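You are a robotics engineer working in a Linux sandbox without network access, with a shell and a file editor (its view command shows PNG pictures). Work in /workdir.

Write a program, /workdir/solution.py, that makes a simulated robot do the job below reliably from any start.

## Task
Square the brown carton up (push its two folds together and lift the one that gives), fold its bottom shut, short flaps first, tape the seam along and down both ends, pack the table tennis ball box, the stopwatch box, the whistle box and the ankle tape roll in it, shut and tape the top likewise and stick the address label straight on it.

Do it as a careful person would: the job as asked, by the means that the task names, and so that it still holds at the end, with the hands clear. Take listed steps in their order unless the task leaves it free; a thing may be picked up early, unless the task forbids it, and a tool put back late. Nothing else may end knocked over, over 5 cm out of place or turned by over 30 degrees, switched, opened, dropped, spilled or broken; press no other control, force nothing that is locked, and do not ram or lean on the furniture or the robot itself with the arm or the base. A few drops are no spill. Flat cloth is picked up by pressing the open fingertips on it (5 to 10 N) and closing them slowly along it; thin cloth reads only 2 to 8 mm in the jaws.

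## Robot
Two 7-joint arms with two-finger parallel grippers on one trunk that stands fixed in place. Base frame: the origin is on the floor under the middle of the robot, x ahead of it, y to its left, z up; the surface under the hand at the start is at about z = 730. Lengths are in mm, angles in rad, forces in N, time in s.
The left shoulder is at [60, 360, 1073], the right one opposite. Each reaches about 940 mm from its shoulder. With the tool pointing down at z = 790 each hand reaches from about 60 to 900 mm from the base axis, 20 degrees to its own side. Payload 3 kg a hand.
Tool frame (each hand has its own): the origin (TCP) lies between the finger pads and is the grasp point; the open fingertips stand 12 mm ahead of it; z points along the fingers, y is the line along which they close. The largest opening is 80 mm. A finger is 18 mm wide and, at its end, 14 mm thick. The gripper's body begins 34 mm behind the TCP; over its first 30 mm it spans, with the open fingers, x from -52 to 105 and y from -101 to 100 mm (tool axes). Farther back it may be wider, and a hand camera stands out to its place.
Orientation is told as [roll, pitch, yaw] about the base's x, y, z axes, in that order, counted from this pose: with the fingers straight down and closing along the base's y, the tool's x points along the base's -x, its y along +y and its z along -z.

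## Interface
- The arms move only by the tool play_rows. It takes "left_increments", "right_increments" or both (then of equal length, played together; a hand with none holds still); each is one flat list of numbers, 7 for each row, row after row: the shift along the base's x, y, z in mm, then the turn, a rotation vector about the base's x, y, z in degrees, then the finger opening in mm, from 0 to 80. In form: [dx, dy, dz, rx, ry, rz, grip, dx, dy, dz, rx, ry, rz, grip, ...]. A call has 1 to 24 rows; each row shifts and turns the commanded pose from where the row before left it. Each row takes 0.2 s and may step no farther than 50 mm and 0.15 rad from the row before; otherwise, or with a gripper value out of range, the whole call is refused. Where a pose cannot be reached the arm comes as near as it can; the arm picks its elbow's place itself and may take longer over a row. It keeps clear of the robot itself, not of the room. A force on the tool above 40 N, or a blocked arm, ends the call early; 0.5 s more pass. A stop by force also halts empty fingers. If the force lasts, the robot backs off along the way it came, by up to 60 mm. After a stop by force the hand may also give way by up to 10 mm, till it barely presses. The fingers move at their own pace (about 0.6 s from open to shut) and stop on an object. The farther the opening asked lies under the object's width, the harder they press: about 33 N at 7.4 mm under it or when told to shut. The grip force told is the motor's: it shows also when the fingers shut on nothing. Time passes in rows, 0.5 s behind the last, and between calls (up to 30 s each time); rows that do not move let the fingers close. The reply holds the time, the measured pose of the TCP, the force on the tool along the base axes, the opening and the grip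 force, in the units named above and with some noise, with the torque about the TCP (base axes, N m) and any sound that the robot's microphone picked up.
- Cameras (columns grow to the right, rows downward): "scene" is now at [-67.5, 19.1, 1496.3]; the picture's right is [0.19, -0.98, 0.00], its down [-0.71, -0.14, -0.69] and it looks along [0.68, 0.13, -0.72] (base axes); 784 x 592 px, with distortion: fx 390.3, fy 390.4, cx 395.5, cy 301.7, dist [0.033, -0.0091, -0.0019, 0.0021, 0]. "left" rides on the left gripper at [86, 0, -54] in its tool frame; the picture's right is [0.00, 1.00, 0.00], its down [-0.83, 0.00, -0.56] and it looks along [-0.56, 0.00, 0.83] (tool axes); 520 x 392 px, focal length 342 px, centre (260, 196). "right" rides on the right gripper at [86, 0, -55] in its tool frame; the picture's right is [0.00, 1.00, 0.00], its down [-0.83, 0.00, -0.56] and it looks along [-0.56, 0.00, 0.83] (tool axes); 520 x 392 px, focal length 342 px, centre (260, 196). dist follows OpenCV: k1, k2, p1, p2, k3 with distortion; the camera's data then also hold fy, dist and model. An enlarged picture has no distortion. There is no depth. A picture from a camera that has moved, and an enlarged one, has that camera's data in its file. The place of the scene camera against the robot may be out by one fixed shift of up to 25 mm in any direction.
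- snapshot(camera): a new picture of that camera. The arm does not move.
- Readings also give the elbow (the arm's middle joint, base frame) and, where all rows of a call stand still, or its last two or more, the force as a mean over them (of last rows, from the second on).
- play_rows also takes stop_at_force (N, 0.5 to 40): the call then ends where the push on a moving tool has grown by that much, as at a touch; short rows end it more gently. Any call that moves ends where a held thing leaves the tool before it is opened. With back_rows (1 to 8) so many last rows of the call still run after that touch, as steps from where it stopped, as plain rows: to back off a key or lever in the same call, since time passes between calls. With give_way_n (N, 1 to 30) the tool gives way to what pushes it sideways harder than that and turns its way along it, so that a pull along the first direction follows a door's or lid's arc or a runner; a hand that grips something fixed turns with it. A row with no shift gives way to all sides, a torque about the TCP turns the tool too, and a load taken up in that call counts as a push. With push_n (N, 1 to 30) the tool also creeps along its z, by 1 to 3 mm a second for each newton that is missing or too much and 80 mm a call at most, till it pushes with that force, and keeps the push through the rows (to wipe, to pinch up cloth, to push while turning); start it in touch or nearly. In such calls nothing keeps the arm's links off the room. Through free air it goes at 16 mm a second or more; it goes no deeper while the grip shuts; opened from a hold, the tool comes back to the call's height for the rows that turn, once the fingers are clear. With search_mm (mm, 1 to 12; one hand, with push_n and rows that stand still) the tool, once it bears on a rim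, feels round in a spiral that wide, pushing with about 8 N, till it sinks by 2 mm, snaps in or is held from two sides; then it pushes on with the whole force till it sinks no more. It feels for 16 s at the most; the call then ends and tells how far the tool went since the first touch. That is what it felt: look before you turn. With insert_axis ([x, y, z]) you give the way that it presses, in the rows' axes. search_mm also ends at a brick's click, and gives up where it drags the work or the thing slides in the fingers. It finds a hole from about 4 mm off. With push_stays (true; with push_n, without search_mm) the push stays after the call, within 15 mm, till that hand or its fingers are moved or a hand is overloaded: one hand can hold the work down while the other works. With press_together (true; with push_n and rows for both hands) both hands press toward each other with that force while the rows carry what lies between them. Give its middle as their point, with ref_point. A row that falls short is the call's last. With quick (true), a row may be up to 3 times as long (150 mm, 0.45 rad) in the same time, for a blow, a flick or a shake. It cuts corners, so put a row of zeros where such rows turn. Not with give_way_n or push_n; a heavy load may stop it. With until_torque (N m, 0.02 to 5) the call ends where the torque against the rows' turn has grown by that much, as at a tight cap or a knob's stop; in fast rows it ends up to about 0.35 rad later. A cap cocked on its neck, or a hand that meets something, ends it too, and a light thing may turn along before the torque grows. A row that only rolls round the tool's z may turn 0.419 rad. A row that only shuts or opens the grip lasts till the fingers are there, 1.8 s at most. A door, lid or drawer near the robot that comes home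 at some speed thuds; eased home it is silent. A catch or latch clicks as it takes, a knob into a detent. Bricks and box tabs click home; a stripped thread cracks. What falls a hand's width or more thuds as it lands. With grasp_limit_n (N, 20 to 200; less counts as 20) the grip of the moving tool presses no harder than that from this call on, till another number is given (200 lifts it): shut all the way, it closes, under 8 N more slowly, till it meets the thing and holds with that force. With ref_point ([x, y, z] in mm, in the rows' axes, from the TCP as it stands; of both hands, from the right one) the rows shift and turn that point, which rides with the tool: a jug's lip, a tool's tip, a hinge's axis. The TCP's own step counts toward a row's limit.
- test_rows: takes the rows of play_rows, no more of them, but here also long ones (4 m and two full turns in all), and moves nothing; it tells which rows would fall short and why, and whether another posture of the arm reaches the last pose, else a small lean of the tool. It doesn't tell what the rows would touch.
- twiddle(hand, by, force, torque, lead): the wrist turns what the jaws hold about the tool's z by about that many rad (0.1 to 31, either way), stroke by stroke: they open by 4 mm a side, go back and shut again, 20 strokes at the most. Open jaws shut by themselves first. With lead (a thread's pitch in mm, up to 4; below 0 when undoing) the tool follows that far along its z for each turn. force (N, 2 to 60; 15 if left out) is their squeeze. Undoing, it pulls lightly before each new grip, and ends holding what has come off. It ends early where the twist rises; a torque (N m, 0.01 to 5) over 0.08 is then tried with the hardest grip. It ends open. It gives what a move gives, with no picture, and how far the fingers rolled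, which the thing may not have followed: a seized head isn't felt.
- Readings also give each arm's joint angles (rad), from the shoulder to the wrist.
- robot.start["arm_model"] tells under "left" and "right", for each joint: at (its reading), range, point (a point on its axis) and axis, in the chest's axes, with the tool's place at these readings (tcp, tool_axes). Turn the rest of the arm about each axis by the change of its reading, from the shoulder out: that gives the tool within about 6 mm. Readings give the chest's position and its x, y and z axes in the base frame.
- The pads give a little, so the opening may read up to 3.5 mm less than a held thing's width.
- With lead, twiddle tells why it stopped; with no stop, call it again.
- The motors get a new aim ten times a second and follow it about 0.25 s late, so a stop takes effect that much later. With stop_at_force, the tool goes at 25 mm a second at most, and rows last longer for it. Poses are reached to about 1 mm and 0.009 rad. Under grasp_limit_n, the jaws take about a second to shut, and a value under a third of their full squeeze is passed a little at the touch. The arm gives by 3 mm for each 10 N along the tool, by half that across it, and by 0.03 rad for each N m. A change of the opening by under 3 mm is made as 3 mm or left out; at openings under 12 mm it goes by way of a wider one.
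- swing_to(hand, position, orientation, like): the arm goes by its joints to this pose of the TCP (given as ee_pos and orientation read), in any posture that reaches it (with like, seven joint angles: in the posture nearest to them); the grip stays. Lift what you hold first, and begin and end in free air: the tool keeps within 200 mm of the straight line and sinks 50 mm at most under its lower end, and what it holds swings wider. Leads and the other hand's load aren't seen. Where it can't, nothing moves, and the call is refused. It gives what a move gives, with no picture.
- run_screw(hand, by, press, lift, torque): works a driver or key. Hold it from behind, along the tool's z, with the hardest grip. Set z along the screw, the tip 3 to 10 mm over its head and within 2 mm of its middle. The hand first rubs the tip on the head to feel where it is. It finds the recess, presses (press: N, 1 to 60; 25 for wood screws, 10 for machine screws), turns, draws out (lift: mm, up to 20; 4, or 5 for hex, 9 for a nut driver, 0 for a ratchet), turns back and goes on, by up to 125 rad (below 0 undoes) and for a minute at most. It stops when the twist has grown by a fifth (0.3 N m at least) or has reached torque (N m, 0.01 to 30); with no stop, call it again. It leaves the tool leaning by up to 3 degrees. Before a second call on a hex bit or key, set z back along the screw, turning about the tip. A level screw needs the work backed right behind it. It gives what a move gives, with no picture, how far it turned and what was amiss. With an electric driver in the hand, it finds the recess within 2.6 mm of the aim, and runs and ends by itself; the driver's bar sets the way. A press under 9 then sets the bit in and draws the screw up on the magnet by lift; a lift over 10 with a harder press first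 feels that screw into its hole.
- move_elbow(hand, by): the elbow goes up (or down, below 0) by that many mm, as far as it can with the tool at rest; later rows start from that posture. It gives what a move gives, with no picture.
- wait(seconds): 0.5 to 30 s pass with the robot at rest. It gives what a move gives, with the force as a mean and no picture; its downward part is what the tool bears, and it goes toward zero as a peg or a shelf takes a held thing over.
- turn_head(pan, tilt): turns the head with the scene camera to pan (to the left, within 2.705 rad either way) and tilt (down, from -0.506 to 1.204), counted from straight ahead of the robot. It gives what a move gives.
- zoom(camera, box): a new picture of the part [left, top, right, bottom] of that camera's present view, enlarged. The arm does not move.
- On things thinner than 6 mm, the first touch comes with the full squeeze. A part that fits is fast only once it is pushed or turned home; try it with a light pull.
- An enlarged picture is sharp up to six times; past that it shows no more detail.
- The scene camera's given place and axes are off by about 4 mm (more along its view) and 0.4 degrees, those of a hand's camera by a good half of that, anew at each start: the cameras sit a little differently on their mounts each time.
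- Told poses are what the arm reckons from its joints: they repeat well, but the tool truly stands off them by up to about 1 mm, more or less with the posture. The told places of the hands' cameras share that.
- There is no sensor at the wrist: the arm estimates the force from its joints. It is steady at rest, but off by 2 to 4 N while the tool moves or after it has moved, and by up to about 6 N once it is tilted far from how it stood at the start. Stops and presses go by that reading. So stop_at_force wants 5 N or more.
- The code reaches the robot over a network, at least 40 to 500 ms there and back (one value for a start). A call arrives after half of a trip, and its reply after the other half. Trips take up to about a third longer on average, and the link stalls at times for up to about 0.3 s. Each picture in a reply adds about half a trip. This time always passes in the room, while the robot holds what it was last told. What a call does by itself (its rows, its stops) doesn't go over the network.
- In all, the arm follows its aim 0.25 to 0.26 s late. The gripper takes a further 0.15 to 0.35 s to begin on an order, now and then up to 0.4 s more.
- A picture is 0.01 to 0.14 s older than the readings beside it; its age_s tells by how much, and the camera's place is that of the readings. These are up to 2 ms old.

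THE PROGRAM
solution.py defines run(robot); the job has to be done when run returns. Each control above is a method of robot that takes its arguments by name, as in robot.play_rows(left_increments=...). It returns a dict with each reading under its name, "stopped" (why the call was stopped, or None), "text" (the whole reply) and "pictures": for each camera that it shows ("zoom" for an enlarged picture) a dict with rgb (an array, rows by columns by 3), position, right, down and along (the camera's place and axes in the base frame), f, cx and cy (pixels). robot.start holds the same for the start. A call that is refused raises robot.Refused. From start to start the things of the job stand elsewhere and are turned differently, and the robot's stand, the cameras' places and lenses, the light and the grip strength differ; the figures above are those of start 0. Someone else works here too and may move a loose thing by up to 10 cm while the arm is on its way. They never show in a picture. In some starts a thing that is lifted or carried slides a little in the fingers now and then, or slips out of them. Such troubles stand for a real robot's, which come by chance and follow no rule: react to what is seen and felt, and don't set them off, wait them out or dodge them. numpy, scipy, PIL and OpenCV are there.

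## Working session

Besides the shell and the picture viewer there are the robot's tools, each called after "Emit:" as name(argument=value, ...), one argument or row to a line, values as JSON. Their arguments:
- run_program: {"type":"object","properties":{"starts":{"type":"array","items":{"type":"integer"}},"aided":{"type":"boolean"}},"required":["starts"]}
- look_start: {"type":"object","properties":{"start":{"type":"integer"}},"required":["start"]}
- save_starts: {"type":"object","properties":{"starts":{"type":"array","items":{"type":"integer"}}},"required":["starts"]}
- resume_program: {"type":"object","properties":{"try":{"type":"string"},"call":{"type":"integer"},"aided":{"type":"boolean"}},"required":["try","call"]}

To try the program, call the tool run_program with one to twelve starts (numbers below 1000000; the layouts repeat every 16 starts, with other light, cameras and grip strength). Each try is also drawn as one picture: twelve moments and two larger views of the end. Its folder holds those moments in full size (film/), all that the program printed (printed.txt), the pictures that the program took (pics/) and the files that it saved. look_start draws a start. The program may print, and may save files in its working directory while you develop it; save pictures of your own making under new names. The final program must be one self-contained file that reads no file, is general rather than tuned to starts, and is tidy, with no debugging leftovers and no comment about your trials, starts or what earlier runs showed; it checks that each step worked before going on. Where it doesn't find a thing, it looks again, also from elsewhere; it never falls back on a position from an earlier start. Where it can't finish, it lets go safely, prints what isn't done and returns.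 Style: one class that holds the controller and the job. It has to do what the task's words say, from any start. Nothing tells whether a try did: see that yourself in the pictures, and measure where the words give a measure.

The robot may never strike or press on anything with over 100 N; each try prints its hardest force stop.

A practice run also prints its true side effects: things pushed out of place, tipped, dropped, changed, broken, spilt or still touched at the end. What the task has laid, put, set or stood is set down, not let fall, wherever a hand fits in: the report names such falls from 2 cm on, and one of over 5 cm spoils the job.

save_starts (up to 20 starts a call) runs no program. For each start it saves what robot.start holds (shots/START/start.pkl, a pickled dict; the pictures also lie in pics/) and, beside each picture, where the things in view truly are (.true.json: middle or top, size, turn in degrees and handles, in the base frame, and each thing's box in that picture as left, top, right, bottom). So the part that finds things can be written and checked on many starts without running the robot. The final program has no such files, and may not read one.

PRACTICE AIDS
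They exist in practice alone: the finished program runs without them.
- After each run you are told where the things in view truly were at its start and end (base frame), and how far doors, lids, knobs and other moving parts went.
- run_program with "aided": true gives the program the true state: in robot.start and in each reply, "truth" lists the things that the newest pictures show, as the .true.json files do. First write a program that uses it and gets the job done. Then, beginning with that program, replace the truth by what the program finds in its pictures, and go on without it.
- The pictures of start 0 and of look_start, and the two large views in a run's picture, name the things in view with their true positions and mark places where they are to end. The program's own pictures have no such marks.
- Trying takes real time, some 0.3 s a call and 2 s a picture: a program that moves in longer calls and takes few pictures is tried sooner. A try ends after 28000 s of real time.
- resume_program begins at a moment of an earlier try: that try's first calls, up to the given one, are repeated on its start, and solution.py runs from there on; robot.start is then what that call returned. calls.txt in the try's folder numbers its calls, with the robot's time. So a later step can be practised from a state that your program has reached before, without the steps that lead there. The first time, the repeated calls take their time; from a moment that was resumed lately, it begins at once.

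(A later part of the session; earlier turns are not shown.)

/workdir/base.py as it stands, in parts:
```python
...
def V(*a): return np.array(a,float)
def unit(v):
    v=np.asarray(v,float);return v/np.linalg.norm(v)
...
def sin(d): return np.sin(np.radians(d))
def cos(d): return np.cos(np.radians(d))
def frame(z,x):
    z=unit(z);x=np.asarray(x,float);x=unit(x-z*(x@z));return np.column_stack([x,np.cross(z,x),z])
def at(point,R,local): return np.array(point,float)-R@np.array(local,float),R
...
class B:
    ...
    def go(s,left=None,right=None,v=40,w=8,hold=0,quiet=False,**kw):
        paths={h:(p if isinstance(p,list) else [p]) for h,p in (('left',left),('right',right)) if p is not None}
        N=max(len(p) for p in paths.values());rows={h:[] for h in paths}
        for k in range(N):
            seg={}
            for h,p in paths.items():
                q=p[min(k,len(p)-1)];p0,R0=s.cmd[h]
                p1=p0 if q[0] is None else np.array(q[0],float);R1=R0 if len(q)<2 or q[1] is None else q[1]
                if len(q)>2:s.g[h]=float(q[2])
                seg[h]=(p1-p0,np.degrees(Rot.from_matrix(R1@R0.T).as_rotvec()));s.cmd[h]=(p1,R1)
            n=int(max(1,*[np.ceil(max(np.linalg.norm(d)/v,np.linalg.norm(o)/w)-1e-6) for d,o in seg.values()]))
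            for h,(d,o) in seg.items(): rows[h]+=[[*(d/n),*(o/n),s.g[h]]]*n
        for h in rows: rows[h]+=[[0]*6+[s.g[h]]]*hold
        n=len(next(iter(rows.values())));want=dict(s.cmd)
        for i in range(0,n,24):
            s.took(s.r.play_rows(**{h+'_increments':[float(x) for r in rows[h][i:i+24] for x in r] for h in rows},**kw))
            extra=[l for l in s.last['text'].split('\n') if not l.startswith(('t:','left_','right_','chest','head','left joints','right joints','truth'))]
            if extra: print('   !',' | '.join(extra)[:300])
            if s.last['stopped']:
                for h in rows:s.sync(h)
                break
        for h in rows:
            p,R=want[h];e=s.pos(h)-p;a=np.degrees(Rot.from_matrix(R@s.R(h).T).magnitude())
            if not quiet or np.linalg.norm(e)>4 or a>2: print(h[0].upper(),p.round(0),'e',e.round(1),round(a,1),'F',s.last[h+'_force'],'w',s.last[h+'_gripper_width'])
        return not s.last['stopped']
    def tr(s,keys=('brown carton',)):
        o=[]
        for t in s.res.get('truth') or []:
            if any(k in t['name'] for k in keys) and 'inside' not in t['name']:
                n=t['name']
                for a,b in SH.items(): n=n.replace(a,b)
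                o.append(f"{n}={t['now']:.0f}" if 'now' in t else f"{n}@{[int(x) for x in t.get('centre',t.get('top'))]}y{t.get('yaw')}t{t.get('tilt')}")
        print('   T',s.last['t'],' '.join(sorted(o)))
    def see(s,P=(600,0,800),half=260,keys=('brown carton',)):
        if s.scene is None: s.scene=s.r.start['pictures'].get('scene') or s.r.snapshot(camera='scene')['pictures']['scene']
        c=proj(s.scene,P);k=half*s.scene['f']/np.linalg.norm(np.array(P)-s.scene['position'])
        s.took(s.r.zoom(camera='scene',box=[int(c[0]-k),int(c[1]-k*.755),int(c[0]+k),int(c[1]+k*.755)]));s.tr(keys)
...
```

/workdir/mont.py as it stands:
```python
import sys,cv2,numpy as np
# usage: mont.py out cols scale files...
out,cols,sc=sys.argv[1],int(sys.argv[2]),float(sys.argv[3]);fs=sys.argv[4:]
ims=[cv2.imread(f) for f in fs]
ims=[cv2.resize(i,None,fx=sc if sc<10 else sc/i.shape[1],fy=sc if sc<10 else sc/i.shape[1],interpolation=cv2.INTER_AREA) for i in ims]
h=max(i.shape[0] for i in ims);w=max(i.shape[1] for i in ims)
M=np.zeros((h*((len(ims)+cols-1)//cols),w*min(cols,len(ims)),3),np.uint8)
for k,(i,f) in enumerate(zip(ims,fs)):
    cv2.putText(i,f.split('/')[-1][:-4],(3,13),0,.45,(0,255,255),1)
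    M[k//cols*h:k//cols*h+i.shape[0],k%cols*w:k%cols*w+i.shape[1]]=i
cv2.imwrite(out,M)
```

Emit:
run_program(
  starts=[1],
  aided=true,
)

```text
start 1: the program ran to its end; ended at 38 s after 23 calls; force stops 5, the hardest at 50 N; side effects: gear tape is still touched; picture: runs/004_start1/film.png
truly, at the start (base frame, mm): brown carton middle [658.0, 55.0, 732.0], turned -90.0 degrees; table tennis ball box middle [514.0, 314.0, 761.0], turned 95.0 degrees; brown carton inside top [613.0, 55.0, 813.0], turned -90.0 degrees; stopwatch box middle [590.0, 366.0, 755.0], turned 95.0 degrees; whistle box middle [595.0, 256.0, 754.0], turned 95.0 degrees; ankle tape roll middle [666.0, 293.0, 759.0], turned 95.0 degrees; address label middle [797.0, 295.0, 805.0], turned -90.0 degrees; gear board middle [589.0, 321.0, 735.0], turned 95.0 degrees; brown carton back bottom flap middle [567.0, -105.0, 741.0], turned to 0.0 degrees (shut 90.0, open 0.0); brown carton right bottom flap middle [571.0, -135.0, 735.0], turned to -0.0 degrees (shut 90.0, open 0.0); brown carton back wall middle [658.0, -105.0, 741.0], turned to 178.0 degrees (shut 90.0, open 0.0); brown carton front bottom flap middle [567.0, 55.0, 732.0], turned to 0.0 degrees (shut 90.0, open 0.0); brown carton left bottom flap middle [571.0, 85.0, 738.0], turned to 0.0 degrees (shut 90.0, open 0.0); brown carton back top flap middle [749.0, -105.0, 741.0], turned to 0.0 degrees (shut 90.0, open 0.0); brown carton left wall middle [658.0, 85.0, 738.0], turned to 2.0 degrees (shut 90.0, open 0.0); red tape gun middle [661.0, -335.0, 769.0], turned 0.0 degrees
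truly, at the end (base frame, mm): brown carton middle [664.0, 111.0, 732.0], turned -87.0 degrees; table tennis ball box middle [515.0, 320.0, 761.0], turned 94.0 degrees; brown carton inside top [620.0, 109.0, 814.0], turned -87.0 degrees; stopwatch box middle [592.0, 371.0, 755.0], turned 94.0 degrees; whistle box middle [595.0, 261.0, 754.0], turned 94.0 degrees; ankle tape roll middle [670.0, 291.0, 759.0], turned 94.0 degrees; address label middle [797.0, 295.0, 805.0], turned -90.0 degrees; brown carton left wall middle [663.0, 141.0, 738.0], turned to 2.0 degrees (shut 90.0, open 0.0); brown carton left top flap middle [750.0, 145.0, 738.0], turned to 0.3 degrees (shut 90.0, open 0.0); brown carton left bottom flap middle [576.0, 137.0, 739.0], turned to -1.0 degrees (shut 90.0, open 0.0); brown carton front top flap middle [755.0, 115.0, 732.0], turned to -0.1 degrees (shut 90.0, open 0.0); brown carton front bottom flap middle [573.0, 107.0, 732.0], turned to 0.7 degrees (shut 90.0, open 0.0); gear board middle [590.0, 326.0, 735.0], turned 94.0 degrees; label feeder middle [823.0, 295.0, 767.0], turned -90.0 degrees; brown carton right wall middle [673.0, -79.0, 735.0], turned to 2.0 degrees (shut 90.0, open 0.0); brown carton back wall middle [671.0, -49.0, 741.0], turned to 178.0 degrees (shut 90.0, open 0.0)
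truly, parts that move: brown carton back bottom flap turns from 90 (shut) to 0 (open) degrees: 0 at the start, 0 to 0 on the way, 0 at the end; brown carton right bottom flap turns from 90 (shut) to 0 (open) degrees: -0 at the start, -0 to 0.1 on the way, 0.1 at the end; brown carton back wall turns from 90 (shut) to 0 (open) degrees: 178 at the start, 177.9 to 178 on the way, 178 at the end; brown carton front bottom flap turns from 90 (shut) to 0 (open) degrees: 0 at the start, -1 to 0.7 on the way, 0.7 at the end; brown carton left bottom flap turns from 90 (shut) to 0 (open) degrees: 0 at the start, -1 to 1.2 on the way, -1 at the end; brown carton back top flap turns from 90 (shut) to 0 (open) degrees: 0 at the start, 0 to 0 on the way, 0 at the end; brown carton left wall turns from 90 (shut) to 0 (open) degrees: 2 at the start, 2 to 2.1 on the way, 2 at the end; brown carton left top flap turns from 90 (shut) to 0 (open) degrees: 0 at the start, 0 to 0.3 on the way, 0.3 at the end
.4] w 59.9
   T 15.0 C@[659, 66, 753]y-90.0t11 bB=0 bW=178 fB=0 fT=0 lB=0 lT=0 lW=2 rB=-0
   ! stops so far: 1, the hardest at 40 N
L [658. 175. 744.] e [ 1.2 12.7 -0.4] 0.7 F [-2.0, 22.7, 2.1] w 59.9
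R [ 658. -185.  838.] e [  2.8 -14.3   3.7] 0.6 F [0.5, -28.4, 5.3] w 59.9
   T 16.6 C@[659, 72, 761]y-90.0t15 bB=0 bW=178 fB=0 fT=0 lB=0 lT=0 lW=2 rB=-0
   ! stops so far: 2, the hardest at 42 N | stopped in row 5 (right hand): the force on the tool passed its limit at 42 N (the readings are from after the stop); the commanded pose is now the measured one
L [658. 175. 744.] e [ 1.4 17.7 -0.5] 1.2 F [-1.3, -0.4, -0.8] w 59.9
R [ 658. -165.  858.] e [  4.6 -22.6   2.6] 0.5 F [1.7, -3.6, 0.6] w 59.9
   T 18.3 C@[660, 78, 767]y-90.0t19 bB=0 bW=178 fB=0 fT=0 lB=0 lT=0 lW=2 rB=-0
   T 18.3 C@[660, 78, 767]y-90.0t19 bB=0 bW=178 fB=0 fT=0 lB=0 lT=0 lW=2 rB=-0
   ! stops so far: 3, the hardest at 50 N | stopped in row 7 (right hand): the force on the tool passed its limit at 50 N (the readings are from after the stop); the commanded pose is now the measured one
L [658. 177. 745.] e [ 2.1 20.3 -1.9] 4.3 F [0.2, -2.2, -1.1] w 59.9
R [ 658. -143.  873.] e [  5.3 -29.5   1.3] 0.8 F [0.8, -0.7, 0.5] w 59.9
   T 20.6 C@[661, 84, 774]y-90.0t22 bB=0 bT=0 bW=178 fT=0 lB=0 lT=0 lW=2 rB=-0
   ! stops so far: 4, the hardest at 50 N | stopped in row 7 (right hand): the force on the tool passed its limit at 46 N (the readings are from after the stop); the commanded pose is now the measured one
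L [658. 179. 746.] e [ 2.5 26.8 -1.4] 11.9 F [-0.6, -0.5, 1.2] w 59.9
R [ 658. -118.  885.] e [  8.1 -40.4   4.4] 1.5 F [1.6, 0.4, -1.7] w 59.9
   T 22.5 C@[661, 93, 778]y-89.0t25 bB=0 bT=0 bW=178 fT=0 lB=0 lT=0 lW=2 rB=-0
   ! stops so far: 5, the hardest at 50 N | stopped in row 11 (right hand): the force on the tool passed its limit at 40 N (the readings are from after the stop); the commanded pose is now the measured one
L [658. 180. 746.] e [ 7.5 15.9 20.5] 10.1 F [0.2, -0.7, 2.0] w 59.9
R [658. -91. 892.] e [  9.  -36.3   9. ] 1.5 F [0.3, -3.1, 0.5] w 60.2
   T 25.2 C@[662, 123, 780]y-88.0t26 bB=0 bT=0 bW=178 fB=-1 fT=-0 lB=1 lT=0 lW=2 rB=-0
   T 25.2 C@[663, 121, 780]y-88.0t26 bW=178 fB=-1 fT=-0 lB=1 lT=0 lW=2 rB=-0 rT=0 rW=2
   ! stops so far: 5, the hardest at 50 N
R [ 667. -167.  941.] e [ 0.5 -1.   0. ] 0.5 F [1.1, 0.7, -1.5] w 59.9
   T 27.2 C@[664, 111, 732]y-87.0t0 bW=178 fB=1 fT=-0 lB=-1 lT=0 lW=2 rB=0
   T 27.2 C@[664, 111, 732]y-87.0t0 bW=178 fB=1 fT=-0 lB=-1 lT=0 lW=2 rB=0
```

```bash
cd /workdir; head -32 runs/004_start1/printed.txt | cut -c1-110; python3 mont.py v/m.png 2 1 $(ls runs/004_start1/pics/*zoom.png | head -2)
```

```text
   ! stops so far: 1, the hardest at 40 N | stopped in row 17 (right hand): the force on the tool passed its l
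L [658. 184. 744.] e [-0.5 -0.1  1.8] 0.6 F [-1.1, 0.7, -0.3] w 59.9
R [ 658. -234.  744.] e [-1.1  0.5  1.9] 0.8 F [1.7, 1.0, -0.3] w 59.9
   T 4.3 C@[658, 55, 732]y-90.0t0 bB=0 bW=178 lB=0 lT=0 lW=2 rB=-0
   ! stops so far: 1, the hardest at 40 N
L [658. 175. 744.] e [ 0.2  0.4 -0.1] 0.3 F [-1.8, 0.9, 1.6] w 59.9
R [ 658. -227.  744.] e [ 0.1 -0.7  1.4] 0.5 F [-0.9, -2.8, 3.3] w 59.9
   T 5.9 C@[658, 55, 732]y-90.0t0 bW=178 fB=0 fT=0 lB=0 lT=0 lW=2 rB=-0
   ! stops so far: 1, the hardest at 40 N
L [658. 175. 744.] e [0.1 0.3 0.1] 0.3 F [-2.0, 0.8, 1.7] w 59.9
R [ 658. -225.  744.] e [ 0.7 -0.8  1.5] 0.5 F [-2.7, -3.7, 7.1] w 59.9
   T 6.7 C@[658, 55, 732]y-90.0t0 bB=0 bT=0 bW=178 lB=0 lT=0 lW=2 rB=-0
   ! stops so far: 1, the hardest at 40 N
L [658. 175. 744.] e [0.  0.2 0.2] 0.3 F [-2.0, 0.7, 1.2] w 59.9
R [ 658. -223.  744.] e [ 0.6 -0.9  1.3] 0.3 F [0.8, -3.4, 3.7] w 59.9
   T 7.6 C@[658, 55, 732]y-90.0t0 bB=0 bT=0 bW=178 lB=0 lT=0 lW=2 rB=-0
   ! stops so far: 1, the hardest at 40 N
L [658. 175. 744.] e [0.  0.6 0.2] 0.3 F [-1.5, 1.6, 1.5] w 59.9
R [ 658. -221.  744.] e [ 0.3 -1.6  1.5] 0.3 F [1.1, -4.9, 4.1] w 59.9
   T 8.4 C@[658, 57, 732]y-90.0t0 bB=0 bT=0 bW=178 lB=0 lT=0 lW=2 rB=-0
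   ! stops so far: 1, the hardest at 40 N
L [658. 175. 744.] e [0.  1.8 0. ] 0.2 F [-1.6, 3.0, 0.4] w 59.9
R [ 658. -219.  744.] e [ 0.6 -2.4  1.6] 0.3 F [0.3, -6.6, 2.2] w 59.9
   T 9.2 C@[658, 58, 732]y-90.0t0 bB=0 bT=0 bW=178 lB=0 lT=0 lW=2 rB=-0
   ! stops so far: 1, the hardest at 40 N
L [658. 175. 744.] e [-0.3  1.8 -0.1] 0.0 F [-1.5, 3.5, 0.8] w 59.9
R [ 658. -220.  753.] e [-0.5 -2.  -1.5] 0.3 F [1.0, -4.4, -2.9] w 59.9
   T 10.3 C@[658, 58, 734]y-90.0t1 bB=0 bW=178 fT=0 lB=0 lT=0 lW=2 rB=-0
   ! stops so far: 1, the hardest at 40 N
L [658. 175. 744.] e [0.1 2.8 0.1] 0.2 F [-1.5, 4.9, 1.1] w 59.9
R [ 658. -218.  767.] e [-0.2 -2.4 -1.2] 0.3 F [0.8, -5.1, -2.5] w 59.9
   T 11.5 C@[658, 59, 738]y-90.0t3 bW=178 fB=0 fT=0 lB=0 lT=0 lW=2 rB=-0
```

View /workdir/v/m.png

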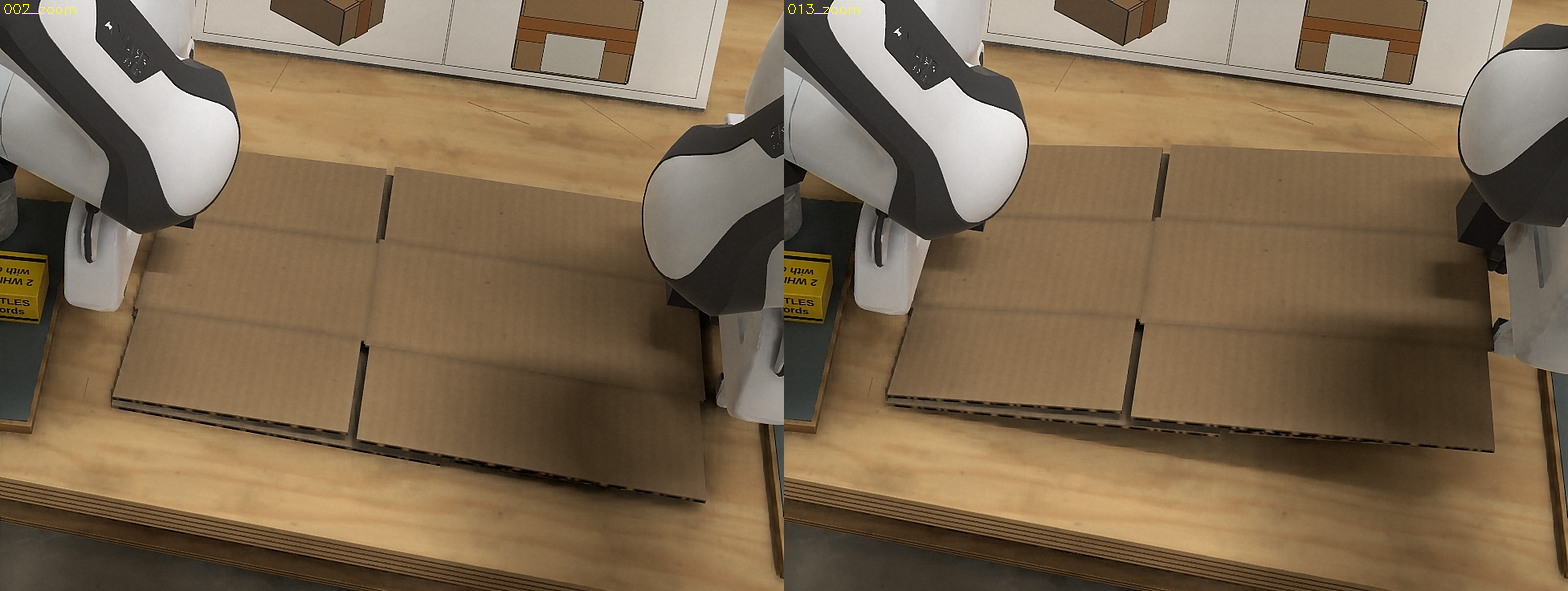

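```bash
cd /workdir; sed -i "s/'truth'))\]/'truth','stops so far'))]/" base.py; cat base.py > solution.py; cat >> solution.py <<'E'
def run(robot):
    b=B(robot)
    X=658
    def L(t,y,z): # camera inward
        R=frame([0,-sin(t),-cos(t)],[0,-1,0]);return (*at([X,y,z],R,[9,0,11]),60)
    def Rr(t,y,z):
        R=frame([0,sin(t),-cos(t)],[0,1,0]);return (*at([X,y,z],R,[9,0,11]),60)
    b.go(left=[L(8,172,900),L(8,172,750)],right=[Rr(8,-222,900),Rr(8,-222,750)])
    b.go(left=L(8,172,734),right=Rr(8,-219,739),v=5)
    b.go(left=L(8,165,734),right=Rr(8,-215,739),v=5)
    b.see()
    for d in (2,4,6,8,10,12,14):
        b.go(left=L(8,165-d,734),right=Rr(8,-215+d,739),v=3);b.tr()
        if b.T['brown carton left wall']['now']>4:break
    b.see()
    for th in (5,10,15,20,30,40,50,60,70):
        b.go(left=L(max(8,th-25),165-max(d,160*(1-cos(th))),734+(0 if th<35 else 18*sin(th-25))),right=Rr(8+th/3,-215+d,734+160*sin(th)),v=6);b.tr()
        if th in (20,70): b.see()
        if th>=15 and b.T['brown carton left wall']['now']<4:break
    b.go(right=(b.cmd['right'][0]+[0,-40,10],),v=10);b.see()
    robot.wait(seconds=10);b.see()
E
```

```text
(no output)
```

Emit:
run_program(
  starts=[1],
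  aided=true,
)

```text
start 1: the program ran to its end; ended at 38 s after 27 calls; force stops 0; side effects: none; picture: runs/005_start1/film.png
truly, at the start (base frame, mm): brown carton middle [658.0, 55.0, 732.0], turned -90.0 degrees; table tennis ball box middle [514.0, 314.0, 761.0], turned 95.0 degrees; brown carton inside top [613.0, 55.0, 813.0], turned -90.0 degrees; stopwatch box middle [590.0, 366.0, 755.0], turned 95.0 degrees; whistle box middle [595.0, 256.0, 754.0], turned 95.0 degrees; ankle tape roll middle [666.0, 293.0, 759.0], turned 95.0 degrees; address label middle [797.0, 295.0, 805.0], turned -90.0 degrees; gear board middle [589.0, 321.0, 735.0], turned 95.0 degrees; brown carton back bottom flap middle [567.0, -105.0, 741.0], turned to 0.0 degrees (shut 90.0, open 0.0); brown carton right bottom flap middle [571.0, -135.0, 735.0], turned to -0.0 degrees (shut 90.0, open 0.0); brown carton back wall middle [658.0, -105.0, 741.0], turned to 178.0 degrees (shut 90.0, open 0.0); brown carton front bottom flap middle [567.0, 55.0, 732.0], turned to 0.0 degrees (shut 90.0, open 0.0); brown carton left bottom flap middle [571.0, 85.0, 738.0], turned to 0.0 degrees (shut 90.0, open 0.0); brown carton back top flap middle [749.0, -105.0, 741.0], turned to 0.0 degrees (shut 90.0, open 0.0); brown carton left wall middle [658.0, 85.0, 738.0], turned to 2.0 degrees (shut 90.0, open 0.0); red tape gun middle [661.0, -335.0, 769.0], turned 0.0 degrees
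truly, at the end (base frame, mm): brown carton middle [657.0, -54.0, 732.0], turned -89.0 degrees; table tennis ball box middle [514.0, 314.0, 761.0], turned 95.0 degrees; brown carton inside top [612.0, -54.0, 814.0], turned -89.0 degrees; stopwatch box middle [590.0, 366.0, 755.0], turned 95.0 degrees; whistle box middle [595.0, 256.0, 754.0], turned 95.0 degrees; ankle tape roll middle [666.0, 293.0, 759.0], turned 95.0 degrees; address label middle [797.0, 295.0, 805.0], turned -90.0 degrees; brown carton left wall middle [656.0, -12.0, 776.0], turned to 30.8 degrees (shut 90.0, open 0.0); brown carton back wall middle [658.0, -191.0, 818.0], turned to 149.2 degrees (shut 90.0, open 0.0); brown carton left top flap middle [744.0, -11.0, 776.0], turned to 0.1 degrees (shut 90.0, open 0.0); brown carton left bottom flap middle [569.0, -12.0, 776.0], turned to 0.0 degrees (shut 90.0, open 0.0); brown carton back bottom flap middle [567.0, -192.0, 818.0], turned to 0.0 degrees (shut 90.0, open 0.0); brown carton back top flap middle [750.0, -190.0, 818.0], turned to 0.1 degrees (shut 90.0, open 0.0); brown carton right bottom flap middle [571.0, -234.0, 773.0], turned to -0.0 degrees (shut 90.0, open 0.0); red tape gun middle [662.0, -335.0, 769.0], turned 0.0 degrees; brown carton front top flap middle [748.0, -53.0, 732.0], turned to 0.7 degrees (shut 90.0, open 0.0)
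truly, parts that move: brown carton back bottom flap turns from 90 (shut) to 0 (open) degrees: 0 at the start, 0 to 0 on the way, 0 at the end; brown carton right bottom flap turns from 90 (shut) to 0 (open) degrees: -0 at the start, -0 to -0 on the way, -0 at the end; brown carton back wall turns from 90 (shut) to 0 (open) degrees: 178 at the start, 103.3 to 178 on the way, 149.2 at the end; brown carton front bottom flap turns from 90 (shut) to 0 (open) degrees: 0 at the start, 0 to 0 on the way, 0 at the end; brown carton left bottom flap turns from 90 (shut) to 0 (open) degrees: 0 at the start, 0 to 0 on the way, 0 at the end; brown carton back top flap turns from 90 (shut) to 0 (open) degrees: 0 at the start, 0 to 0.1 on the way, 0.1 at the end; brown carton left wall turns from 90 (shut) to 0 (open) degrees: 2 at the start, 2 to 76.7 on the way, 30.8 at the end; brown carton left top flap turns from 90 (shut) to 0 (open) degrees: 0 at the start, 0 to 0.1 on the way, 0.1 at the end

   T 12.4 C@[659, 55, 732]y-90.0t0 bT=0 bW=178 fT=0 lB=0 lT=0 lW=2 rB=-0
   T 12.4 C@[659, 55, 732]y-90.0t0 bT=0 bW=178 fT=0 lB=0 lT=0 lW=2 rB=-0
L [658. 161. 744.] e [ 2.1 12.8  0.5] 1.0 F [-1.3, 26.8, 1.9] w 60.2
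R [ 658. -212.  757.] e [  1.6 -14.2   0.5] 1.2 F [0.1, -27.5, -0.9] w 59.9
   T 13.6 C@[659, 54, 732]y-90.0t0 bT=0 bW=175 fT=0 lB=0 lT=0 lW=5 rB=-0
L [658. 161. 744.] e [ 2.1 12.7  0.5] 0.9 F [-1.1, 26.4, 2.1] w 60.2
R [ 658. -212.  771.] e [  2.5 -12.7   0.9] 0.8 F [0.9, -25.3, 0.7] w 59.9
   T 14.8 C@[659, 54, 732]y-90.0t0 bT=0 bW=170 fT=0 lB=0 lT=0 lW=10 rB=-0
L [658. 161. 744.] e [ 2.  11.   0.3] 0.8 F [-0.4, 23.6, 1.0] w 60.2
R [ 658. -212.  784.] e [  2.2 -10.8   1.8] 0.6 F [0.0, -22.2, 1.7] w 59.9
   T 16.1 C@[659, 52, 732]y-90.0t0 bT=0 bW=165 fT=0 lB=0 lT=0 lW=15 rB=-0
L [658. 161. 744.] e [1.5 9.2 0.4] 0.7 F [-0.1, 19.7, 0.3] w 60.2
R [ 658. -212.  797.] e [ 1.9 -9.2  1.6] 0.6 F [-0.3, -18.0, 2.2] w 59.9
   T 17.3 C@[659, 50, 732]y-90.0t0 bT=0 bW=160 fT=0 lB=0 lT=0 lW=20 rB=-0
   T 17.3 C@[659, 50, 732]y-90.0t0 bT=0 bW=160 fT=0 lB=0 lT=0 lW=20 rB=-0
L [658. 154. 744.] e [1.4 6.8 0.2] 0.5 F [-0.4, 12.3, 1.8] w 59.9
R [ 658. -213.  822.] e [ 2.2 -7.1  1.6] 0.3 F [1.4, -14.2, 2.4] w 60.2
   T 19.1 C@[658, 40, 732]y-90.0t0 bT=0 bW=150 fT=0 lB=0 lT=0 lW=30 rB=-0
L [658. 139. 747.] e [ 1.6  6.8 -0.8] 0.3 F [1.4, 13.6, -2.9] w 59.9
R [ 658. -213.  844.] e [ 2.2 -6.   3.3] 0.3 F [0.9, -11.9, 6.9] w 59.9
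   T 20.6 C@[659, 24, 734]y-90.0t1 bB=0 bT=0 bW=138 fT=0 lB=0 lT=0 lW=42 rB=-0
L [658. 121. 748.] e [ 1.5  5.7 -0.7] 0.5 F [-2.0, 11.4, -0.7] w 59.9
R [ 658. -214.  863.] e [ 2.4 -4.7  4.4] 0.3 F [0.9, -11.7, 7.1] w 59.9
   T 22.0 C@[659, 3, 735]y-90.0t2 bB=0 bT=0 bW=126 fT=0 lB=0 lT=0 lW=54 rB=-0
L [658.  99. 748.] e [2.  4.8 0.3] 0.5 F [1.4, 8.7, -1.4] w 59.9
R [ 658. -214.  878.] e [ 1.8 -4.   4.5] 0.3 F [1.4, -8.8, 8.8] w 59.9
   T 23.4 C@[659, -21, 737]y-90.0t3 bB=0 bT=0 bW=115 fB=0 fT=0 lB=0 lT=0 lW=66 rB=-0
L [658.  74. 748.] e [1.9 4.4 0.2] 0.4 F [0.0, 9.6, -1.9] w 59.9
R [ 658. -214.  889.] e [ 1.3 -2.9  4.3] 0.4 F [1.4, -6.2, 9.4] w 59.9
   T 25.1 C@[659, -46, 739]y-90.0t4 bB=0 bT=0 bW=103 fB=0 fT=0 lB=0 lT=0 lW=77 rB=-0
   T 25.1 C@[659, -46, 739]y-90.0t4 bT=0 bW=103 fT=0 lB=0 lT=0 lW=77 rB=-0 rT=-0 rW=77
R [ 658. -254.  899.] e [-0.1  0.2 -1.2] 0.3 F [0.3, 1.3, -0.5] w 59.9
   T 26.9 C@[657, -54, 732]y-89.0t0 bB=0 bT=0 bW=149 fT=1 lB=0 lT=0 lW=31 rB=-0
   T 26.9 C@[657, -54, 732]y-89.0t0 bB=0 bT=0 bW=149 fT=1 lB=0 lT=0 lW=31 rB=-0
```

```bash
cd /workdir; head -28 runs/005_start1/printed.txt | grep -v T | cut -c1-90; python3 mont.py v/m.png 3 .66 $(ls runs/005_start1/pics/*zoom.png | sed -n '3,5p')
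```

```text
L [658. 182. 760.] e [ 0.1 -0.9  1.3] 0.3 F [-1.2, 1.0, 0.4] w 59.9
R [ 658. -232.  760.] e [0.8 0.1 1.1] 0.1 F [0.3, 0.0, 0.9] w 59.9
L [658. 182. 744.] e [ 0.7 -0.5 -0.1] 0.3 F [0.1, -2.4, 0.4] w 59.9
R [ 658. -229.  749.] e [0.7 2.5 5.4] 1.2 F [-2.2, 3.2, 10.6] w 59.9
L [658. 175. 744.] e [0.5 1.  0.5] 0.3 F [0.0, 1.6, 0.2] w 59.9
R [ 658. -225.  749.] e [0.7 0.8 3.9] 1.2 F [-0.1, 0.2, 8.6] w 59.9
L [658. 173. 744.] e [0.3 2.8 0.4] 0.3 F [-0.7, 5.1, -0.7] w 59.9
R [ 658. -223.  749.] e [ 0.7 -1.2  3.8] 1.2 F [-2.5, -4.0, 8.9] w 59.9
L [658. 171. 744.] e [0.9 4.6 0.3] 0.4 F [-0.3, 9.6, -0.3] w 59.9
R [ 658. -221.  749.] e [ 0.8 -3.3  3.7] 1.4 F [-2.0, -7.8, 8.9] w 59.9
L [658. 169. 744.] e [1.1 6.6 0.3] 0.6 F [-1.3, 13.6, -0.1] w 60.2
R [ 658. -219.  749.] e [ 1.  -5.1  3.3] 1.6 F [-3.7, -12.0, 9.1] w 59.9
L [658. 167. 744.] e [1.1 8.4 0.3] 0.7 F [-1.1, 17.4, 0.3] w 60.2
R [ 658. -217.  749.] e [ 1.  -7.3  3.3] 1.6 F [-3.0, -16.0, 8.2] w 59.9
L [658. 165. 744.] e [ 1.5 10.2  0.3] 0.8 F [-1.4, 19.7, 0.7] w 60.2
R [ 658. -215.  749.] e [ 1.  -9.1  3.1] 1.6 F [-2.3, -19.1, 9.1] w 59.9
L [658. 163. 744.] e [ 1.5 12.1  0.4] 0.9 F [-1.3, 24.4, 0.8] w 60.2
R [ 658. -213.  749.] e [  1.1 -11.    3. ] 1.7 F [-3.7, -23.4, 8.7] w 59.9
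L [658. 161. 744.] e [ 2.1 13.8  0.3] 1.0 F [-1.4, 28.6, 1.4] w 60.2
R [ 658. -211.  749.] e [  1.2 -13.2   3. ] 1.8 F [-2.9, -27.5, 8.5] w 59.9
```

View /workdir/v/m.png

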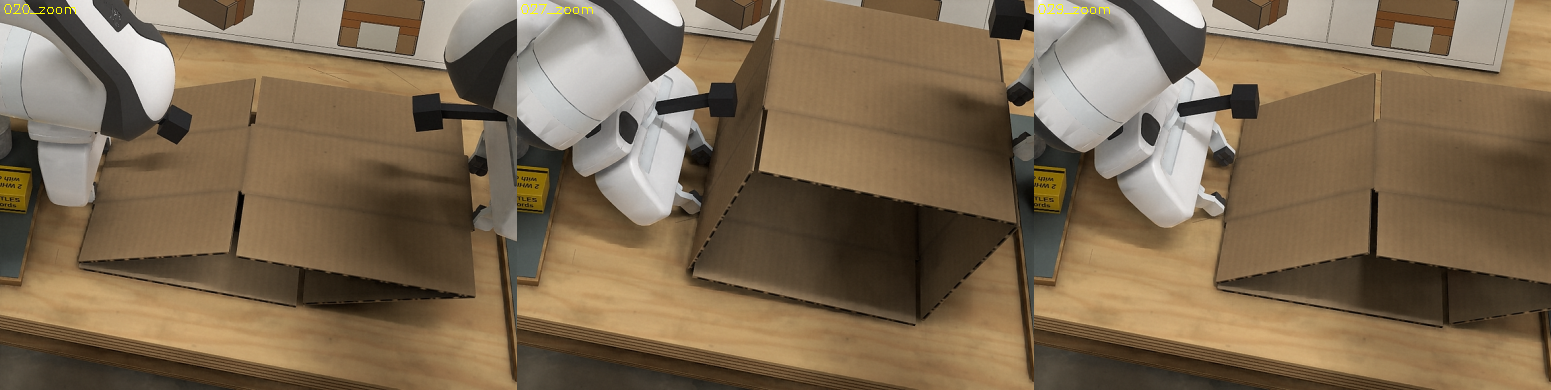

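```bash
cd /workdir
cat base.py > solution.py; cat >> solution.py <<'E'
def run(robot):
    b=B(robot)
    def pose(al,be,X,yb,pre,tl,tr,dz=0):
        A=V(X,yb+220*cos(al),733.7+220*sin(al)+dz);C=V(X,yb-160*cos(be),733.7+160*sin(be)+dz);d=unit(C-A)
        RL=frame([0,-sin(tl),-cos(tl)],[0,-1,0]);RR=frame([0,sin(tr),-cos(tr)],[0,1,0])
        return (*at(A+d*pre,RL,[9,0,11]),60),(*at(C-d*pre,RR,[9,0,11]),60)
    def go(*a,**k):
        ps=[pose(*x) for x in a];b.go(left=[p[0] for p in ps],right=[p[1] for p in ps],**k);b.tr()
    go((0,2,658,-55,-6,8,3,150),(0,2,658,-55,-6,8,3,15))
    go((0,2,658,-55,-6,8,3),(0,2,658,-55,0,8,3),(0,2,658,-45,2,8,8),(0,2,658,-45,8,8,8),v=5)
    b.see()
    go((0,5,658,-45,10,8,8),v=5)
    go((0,10,658,-45,11,8,8),v=5)
    if b.T['brown carton left wall']['now']<4:return
    go((0,20,658,-50,9,10,15),(0,30,658,-55,7,15,25),(0,40,658,-60,6,22,30),v=10)
    go((2,50,650,-75,5,30,35),(5,60,640,-90,4,40,40),(10,70,630,-105,4,45,45),v=10)
    for al,be in ((15,75),(22,78),(30,80),(38,82),(46,84),(50,85)):
        go((al,be,620,-125,3,50,48),v=10)
    b.see()
    for al,be in ((40,85),(30,86),(20,87),(10,88),(4,88)):
        go((al,be,620,-125,1,54,48),v=10)
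    b.go(left=(b.cmd['left'][0]+[0,20,0],),right=(b.cmd['right'][0]+[0,-20,10],),v=5);b.see()
    robot.wait(seconds=20);b.see()
E
```

```text
(no output)
```

Emit:
run_program(
  starts=[1],
  aided=true,
)

```text
start 1: the program ran to its end; ended at 52 s after 23 calls; force stops 0; side effects: none; picture: runs/006_start1/film.png
truly, at the start (base frame, mm): brown carton middle [658.0, 55.0, 732.0], turned -90.0 degrees; table tennis ball box middle [514.0, 314.0, 761.0], turned 95.0 degrees; brown carton inside top [613.0, 55.0, 813.0], turned -90.0 degrees; stopwatch box middle [590.0, 366.0, 755.0], turned 95.0 degrees; whistle box middle [595.0, 256.0, 754.0], turned 95.0 degrees; ankle tape roll middle [666.0, 293.0, 759.0], turned 95.0 degrees; address label middle [797.0, 295.0, 805.0], turned -90.0 degrees; gear board middle [589.0, 321.0, 735.0], turned 95.0 degrees; brown carton back bottom flap middle [567.0, -105.0, 741.0], turned to 0.0 degrees (shut 90.0, open 0.0); brown carton right bottom flap middle [571.0, -135.0, 735.0], turned to -0.0 degrees (shut 90.0, open 0.0); brown carton back wall middle [658.0, -105.0, 741.0], turned to 178.0 degrees (shut 90.0, open 0.0); brown carton front bottom flap middle [567.0, 55.0, 732.0], turned to 0.0 degrees (shut 90.0, open 0.0); brown carton left bottom flap middle [571.0, 85.0, 738.0], turned to 0.0 degrees (shut 90.0, open 0.0); brown carton back top flap middle [749.0, -105.0, 741.0], turned to 0.0 degrees (shut 90.0, open 0.0); brown carton left wall middle [658.0, 85.0, 738.0], turned to 2.0 degrees (shut 90.0, open 0.0); red tape gun middle [661.0, -335.0, 769.0], turned 0.0 degrees
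truly, at the end (base frame, mm): brown carton middle [622.0, -15.0, 732.0], turned -90.0 degrees; table tennis ball box middle [514.0, 314.0, 761.0], turned 95.0 degrees; stopwatch box middle [590.0, 366.0, 755.0], turned 95.0 degrees; whistle box middle [595.0, 256.0, 754.0], turned 95.0 degrees; ankle tape roll middle [666.0, 293.0, 759.0], turned 95.0 degrees; address label middle [797.0, 295.0, 805.0], turned -90.0 degrees; brown carton left wall middle [622.0, 83.0, 813.0], turned to 80.1 degrees (shut 90.0, open 0.0); brown carton right wall middle [622.0, -141.0, 812.0], turned to 80.1 degrees (shut 90.0, open 0.0); brown carton left bottom flap middle [535.0, 83.0, 813.0], turned to 0.0 degrees (shut 90.0, open 0.0); brown carton left top flap middle [709.0, 83.0, 813.0], turned to 0.0 degrees (shut 90.0, open 0.0); brown carton back wall middle [622.0, -43.0, 893.0], turned to 99.9 degrees (shut 90.0, open 0.0); brown carton right bottom flap middle [534.0, -141.0, 812.0], turned to -0.0 degrees (shut 90.0, open 0.0); brown carton right top flap middle [709.0, -141.0, 812.0], turned to -0.0 degrees (shut 90.0, open 0.0); brown carton back bottom flap middle [531.0, -42.0, 893.0], turned to 0.0 degrees (shut 90.0, open 0.0); brown carton back top flap middle [713.0, -43.0, 893.0], turned to 0.0 degrees (shut 90.0, open 0.0); brown carton front bottom flap middle [531.0, -15.0, 732.0], turned to 0.1 degrees (shut 90.0, open 0.0)
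truly, parts that move: brown carton back bottom flap turns from 90 (shut) to 0 (open) degrees: 0 at the start, 0 to 0 on the way, 0 at the end; brown carton right bottom flap turns from 90 (shut) to 0 (open) degrees: -0 at the start, -0 to -0 on the way, -0 at the end; brown carton back wall turns from 90 (shut) to 0 (open) degrees: 178 at the start, 45 to 178 on the way, 99.9 at the end; brown carton front bottom flap turns from 90 (shut) to 0 (open) degrees: 0 at the start, 0 to 0.2 on the way, 0.1 at the end; brown carton left bottom flap turns from 90 (shut) to 0 (open) degrees: 0 at the start, 0 to 0 on the way, 0 at the end; brown carton back top flap turns from 90 (shut) to 0 (open) degrees: 0 at the start, 0 to 0 on the way, 0 at the end; brown carton left wall turns from 90 (shut) to 0 (open) degrees: 2 at the start, 2 to 135 on the way, 80.1 at the end; brown carton left top flap turns from 90 (shut) to 0 (open) degrees: 0 at the start, 0 to 0 on the way, 0 at the end
4 C@[621, -22, 773]y-90.0t22 bB=0 bT=0 bW=78 fB=0 fT=0 lB=0 lT=0 lW=102 rB=-0
L [620.  77. 845.] e [ 2.2  3.4 -0.4] 0.3 F [-0.1, 6.1, 1.5] w 60.2
R [ 620. -164.  891.] e [ 1.3 -1.1  3.7] 0.0 F [1.1, -4.8, 6.9] w 59.9
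   T 17.8 C@[621, -29, 787]y-90.0t30 bB=0 bT=0 bW=68 fB=0 fT=0 lB=0 lT=0 lW=112 rB=-0
L [620.  60. 870.] e [ 2.   3.  -0.3] 0.5 F [0.7, 1.4, 2.2] w 60.2
R [ 620. -158.  892.] e [ 1.3 -0.7  2.8] 0.0 F [1.0, -5.6, 6.2] w 59.9
   T 19.2 C@[621, -38, 800]y-89.0t38 bB=0 bT=0 bW=58 fB=0 fT=0 lB=0 lT=0 lW=122 rB=-0
L [620.  39. 892.] e [1.6 3.  0.6] 1.1 F [1.7, 2.9, 2.4] w 59.9
R [ 620. -153.  893.] e [ 0.8 -1.5  2.1] 0.1 F [1.7, -6.2, 1.8] w 60.2
   T 20.7 C@[621, -49, 812]y-90.0t47 bB=0 bT=0 bW=47 fB=0 fT=0 lB=0 lT=0 lW=133 rB=-0
L [620.  28. 902.] e [ 2.6  6.3 -1.2] 0.5 F [1.4, 9.1, -0.4] w 59.9
R [ 620. -150.  894.] e [ 0.8 -5.2  1.1] 0.4 F [0.3, -13.4, 1.1] w 60.2
   T 21.7 C@[622, -52, 816]y-90.0t50 bB=0 bT=0 bW=45 fB=0 fT=0 lB=0 lT=0 lW=135 rB=-0
   T 21.7 C@[622, -52, 816]y-90.0t50 bB=0 bW=45 fT=0 lB=0 lT=0 lW=135 rB=-0 rT=-0 rW=135
L [620.  57. 874.] e [ 1.5  2.9 -0.1] 0.4 F [2.4, 1.3, 4.2] w 59.9
R [ 620. -152.  894.] e [0.3 0.3 1.9] 0.0 F [2.6, -2.4, 2.8] w 59.9
   T 23.6 C@[621, -39, 803]y-90.0t41 bB=0 bW=53 fT=0 lB=0 lT=0 lW=127 rB=-0 rT=-0 rW=127
L [620.  79. 843.] e [ 0.9  2.5 -0.7] 0.4 F [1.5, 3.3, 1.5] w 59.9
R [ 620. -149.  894.] e [0.5 0.6 1.9] 0.2 F [1.1, -3.1, 3.5] w 59.9
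   T 25.0 C@[621, -29, 787]y-90.0t30 bB=0 bW=62 fT=0 lB=0 lT=0 lW=118 rB=-0 rT=-0 rW=118
L [620.  95. 808.] e [ 1.   2.9 -1.8] 0.6 F [1.5, 2.6, 3.7] w 59.9
R [ 620. -147.  894.] e [ 0.8 -0.6  2.1] 0.1 F [0.6, -5.3, 4.2] w 59.9
   T 26.4 C@[621, -21, 769]y-90.0t20 bB=0 bW=72 fT=0 lB=0 lT=0 lW=108 rB=-0 rT=-0 rW=108
L [620. 105. 772.] e [ 1.2  3.2 -1.3] 1.1 F [1.0, 3.8, 1.4] w 59.9
R [ 620. -144.  894.] e [ 0.6 -1.4  2.4] 0.1 F [0.9, -6.2, 4.0] w 59.9
   T 27.9 C@[621, -16, 751]y-90.0t10 bW=81 fB=0 fT=0 lB=0 lT=0 lW=99 rB=-0 rT=-0 rW=99
L [620. 108. 749.] e [ 1.3  3.  -1.2] 1.1 F [-0.2, 4.8, 2.0] w 59.9
R [ 620. -144.  894.] e [ 0.6 -1.3  2.5] 0.1 F [0.8, -6.2, 4.2] w 59.9
   T 29.1 C@[621, -14, 740]y-90.0t4 bW=87 fB=0 fT=0 lB=0 lT=0 lW=93 rB=-0 rT=-0 rW=93
L [620. 128. 749.] e [ 0.2  0.2 -1.5] 0.2 F [-0.3, -3.5, -0.2] w 59.9
R [ 620. -164.  904.] e [0.3 1.  0.4] 0.1 F [1.5, 0.2, -1.1] w 59.9
   T 30.8 C@[622, -15, 732]y-90.0t0 bB=0 bT=0 bW=100 lB=0 lT=0 lW=80 rB=-0 rT=-0 rW=80
   T 30.8 C@[622, -15, 732]y-90.0t0 bB=0 bT=0 bW=100 lB=0 lT=0 lW=80 rB=-0 rT=-0 rW=80
```

```bash
cd /workdir; cat >> base.py <<'E'
def square(b,cycles=(0,)):
    def pose(al,be,X,yb,pre,tl,tr,dz=0):
        A=V(X,yb+220*cos(al),733.7+220*sin(al)+dz);C=V(X,yb-160*cos(be),733.7+160*sin(be)+dz);d=unit(C-A)
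        RL=frame([0,-sin(tl),-cos(tl)],[0,-1,0]);RR=frame([0,sin(tr),-cos(tr)],[0,1,0])
        return (*at(A+d*pre,RL,[9,0,11]),60),(*at(C-d*pre,RR,[9,0,11]),60)
    def go(*a,**k):
        ps=[pose(*x) for x in a];b.go(left=[p[0] for p in ps],right=[p[1] for p in ps],**k);b.tr(('left wall',))
    go((0,2,658,-55,-6,8,3,150),(0,2,658,-55,-6,8,3,15))
    go((0,2,658,-55,-6,8,3),(0,2,658,-55,0,8,3),(0,2,658,-45,2,8,8),(0,2,658,-45,8,8,8),v=5)
    go((0,5,658,-45,10,8,8),(0,10,658,-45,11,8,8),v=5)
    go((0,20,658,-50,9,10,15),(0,30,658,-55,7,15,25),(0,40,658,-60,6,22,30),(2,50,650,-75,5,30,35),(5,60,640,-90,4,40,40),(10,70,630,-105,4,45,45),v=10)
    for hold in cycles:
        go(*[(al,be,620,-135,2,50,48) for al,be in ((15,75),(22,78),(30,80),(38,82),(46,84),(50,85))],v=15)
        if hold: b.r.wait(seconds=hold)
        go(*[(al,be,620,-135,0,54,48) for al,be in ((40,85),(30,85),(20,85),(10,85),(4,85),(3,70))],v=15)
    b.go(left=(b.cmd['left'][0]+[0,20,0],),right=(b.cmd['right'][0]+[0,-20,10],),v=10);b.see()
E
cat base.py > solution.py; cat >> solution.py <<'E'
def run(robot):
    b=B(robot)
    square(b,(0,0,30,0))
E
```

```text
(no output)
```

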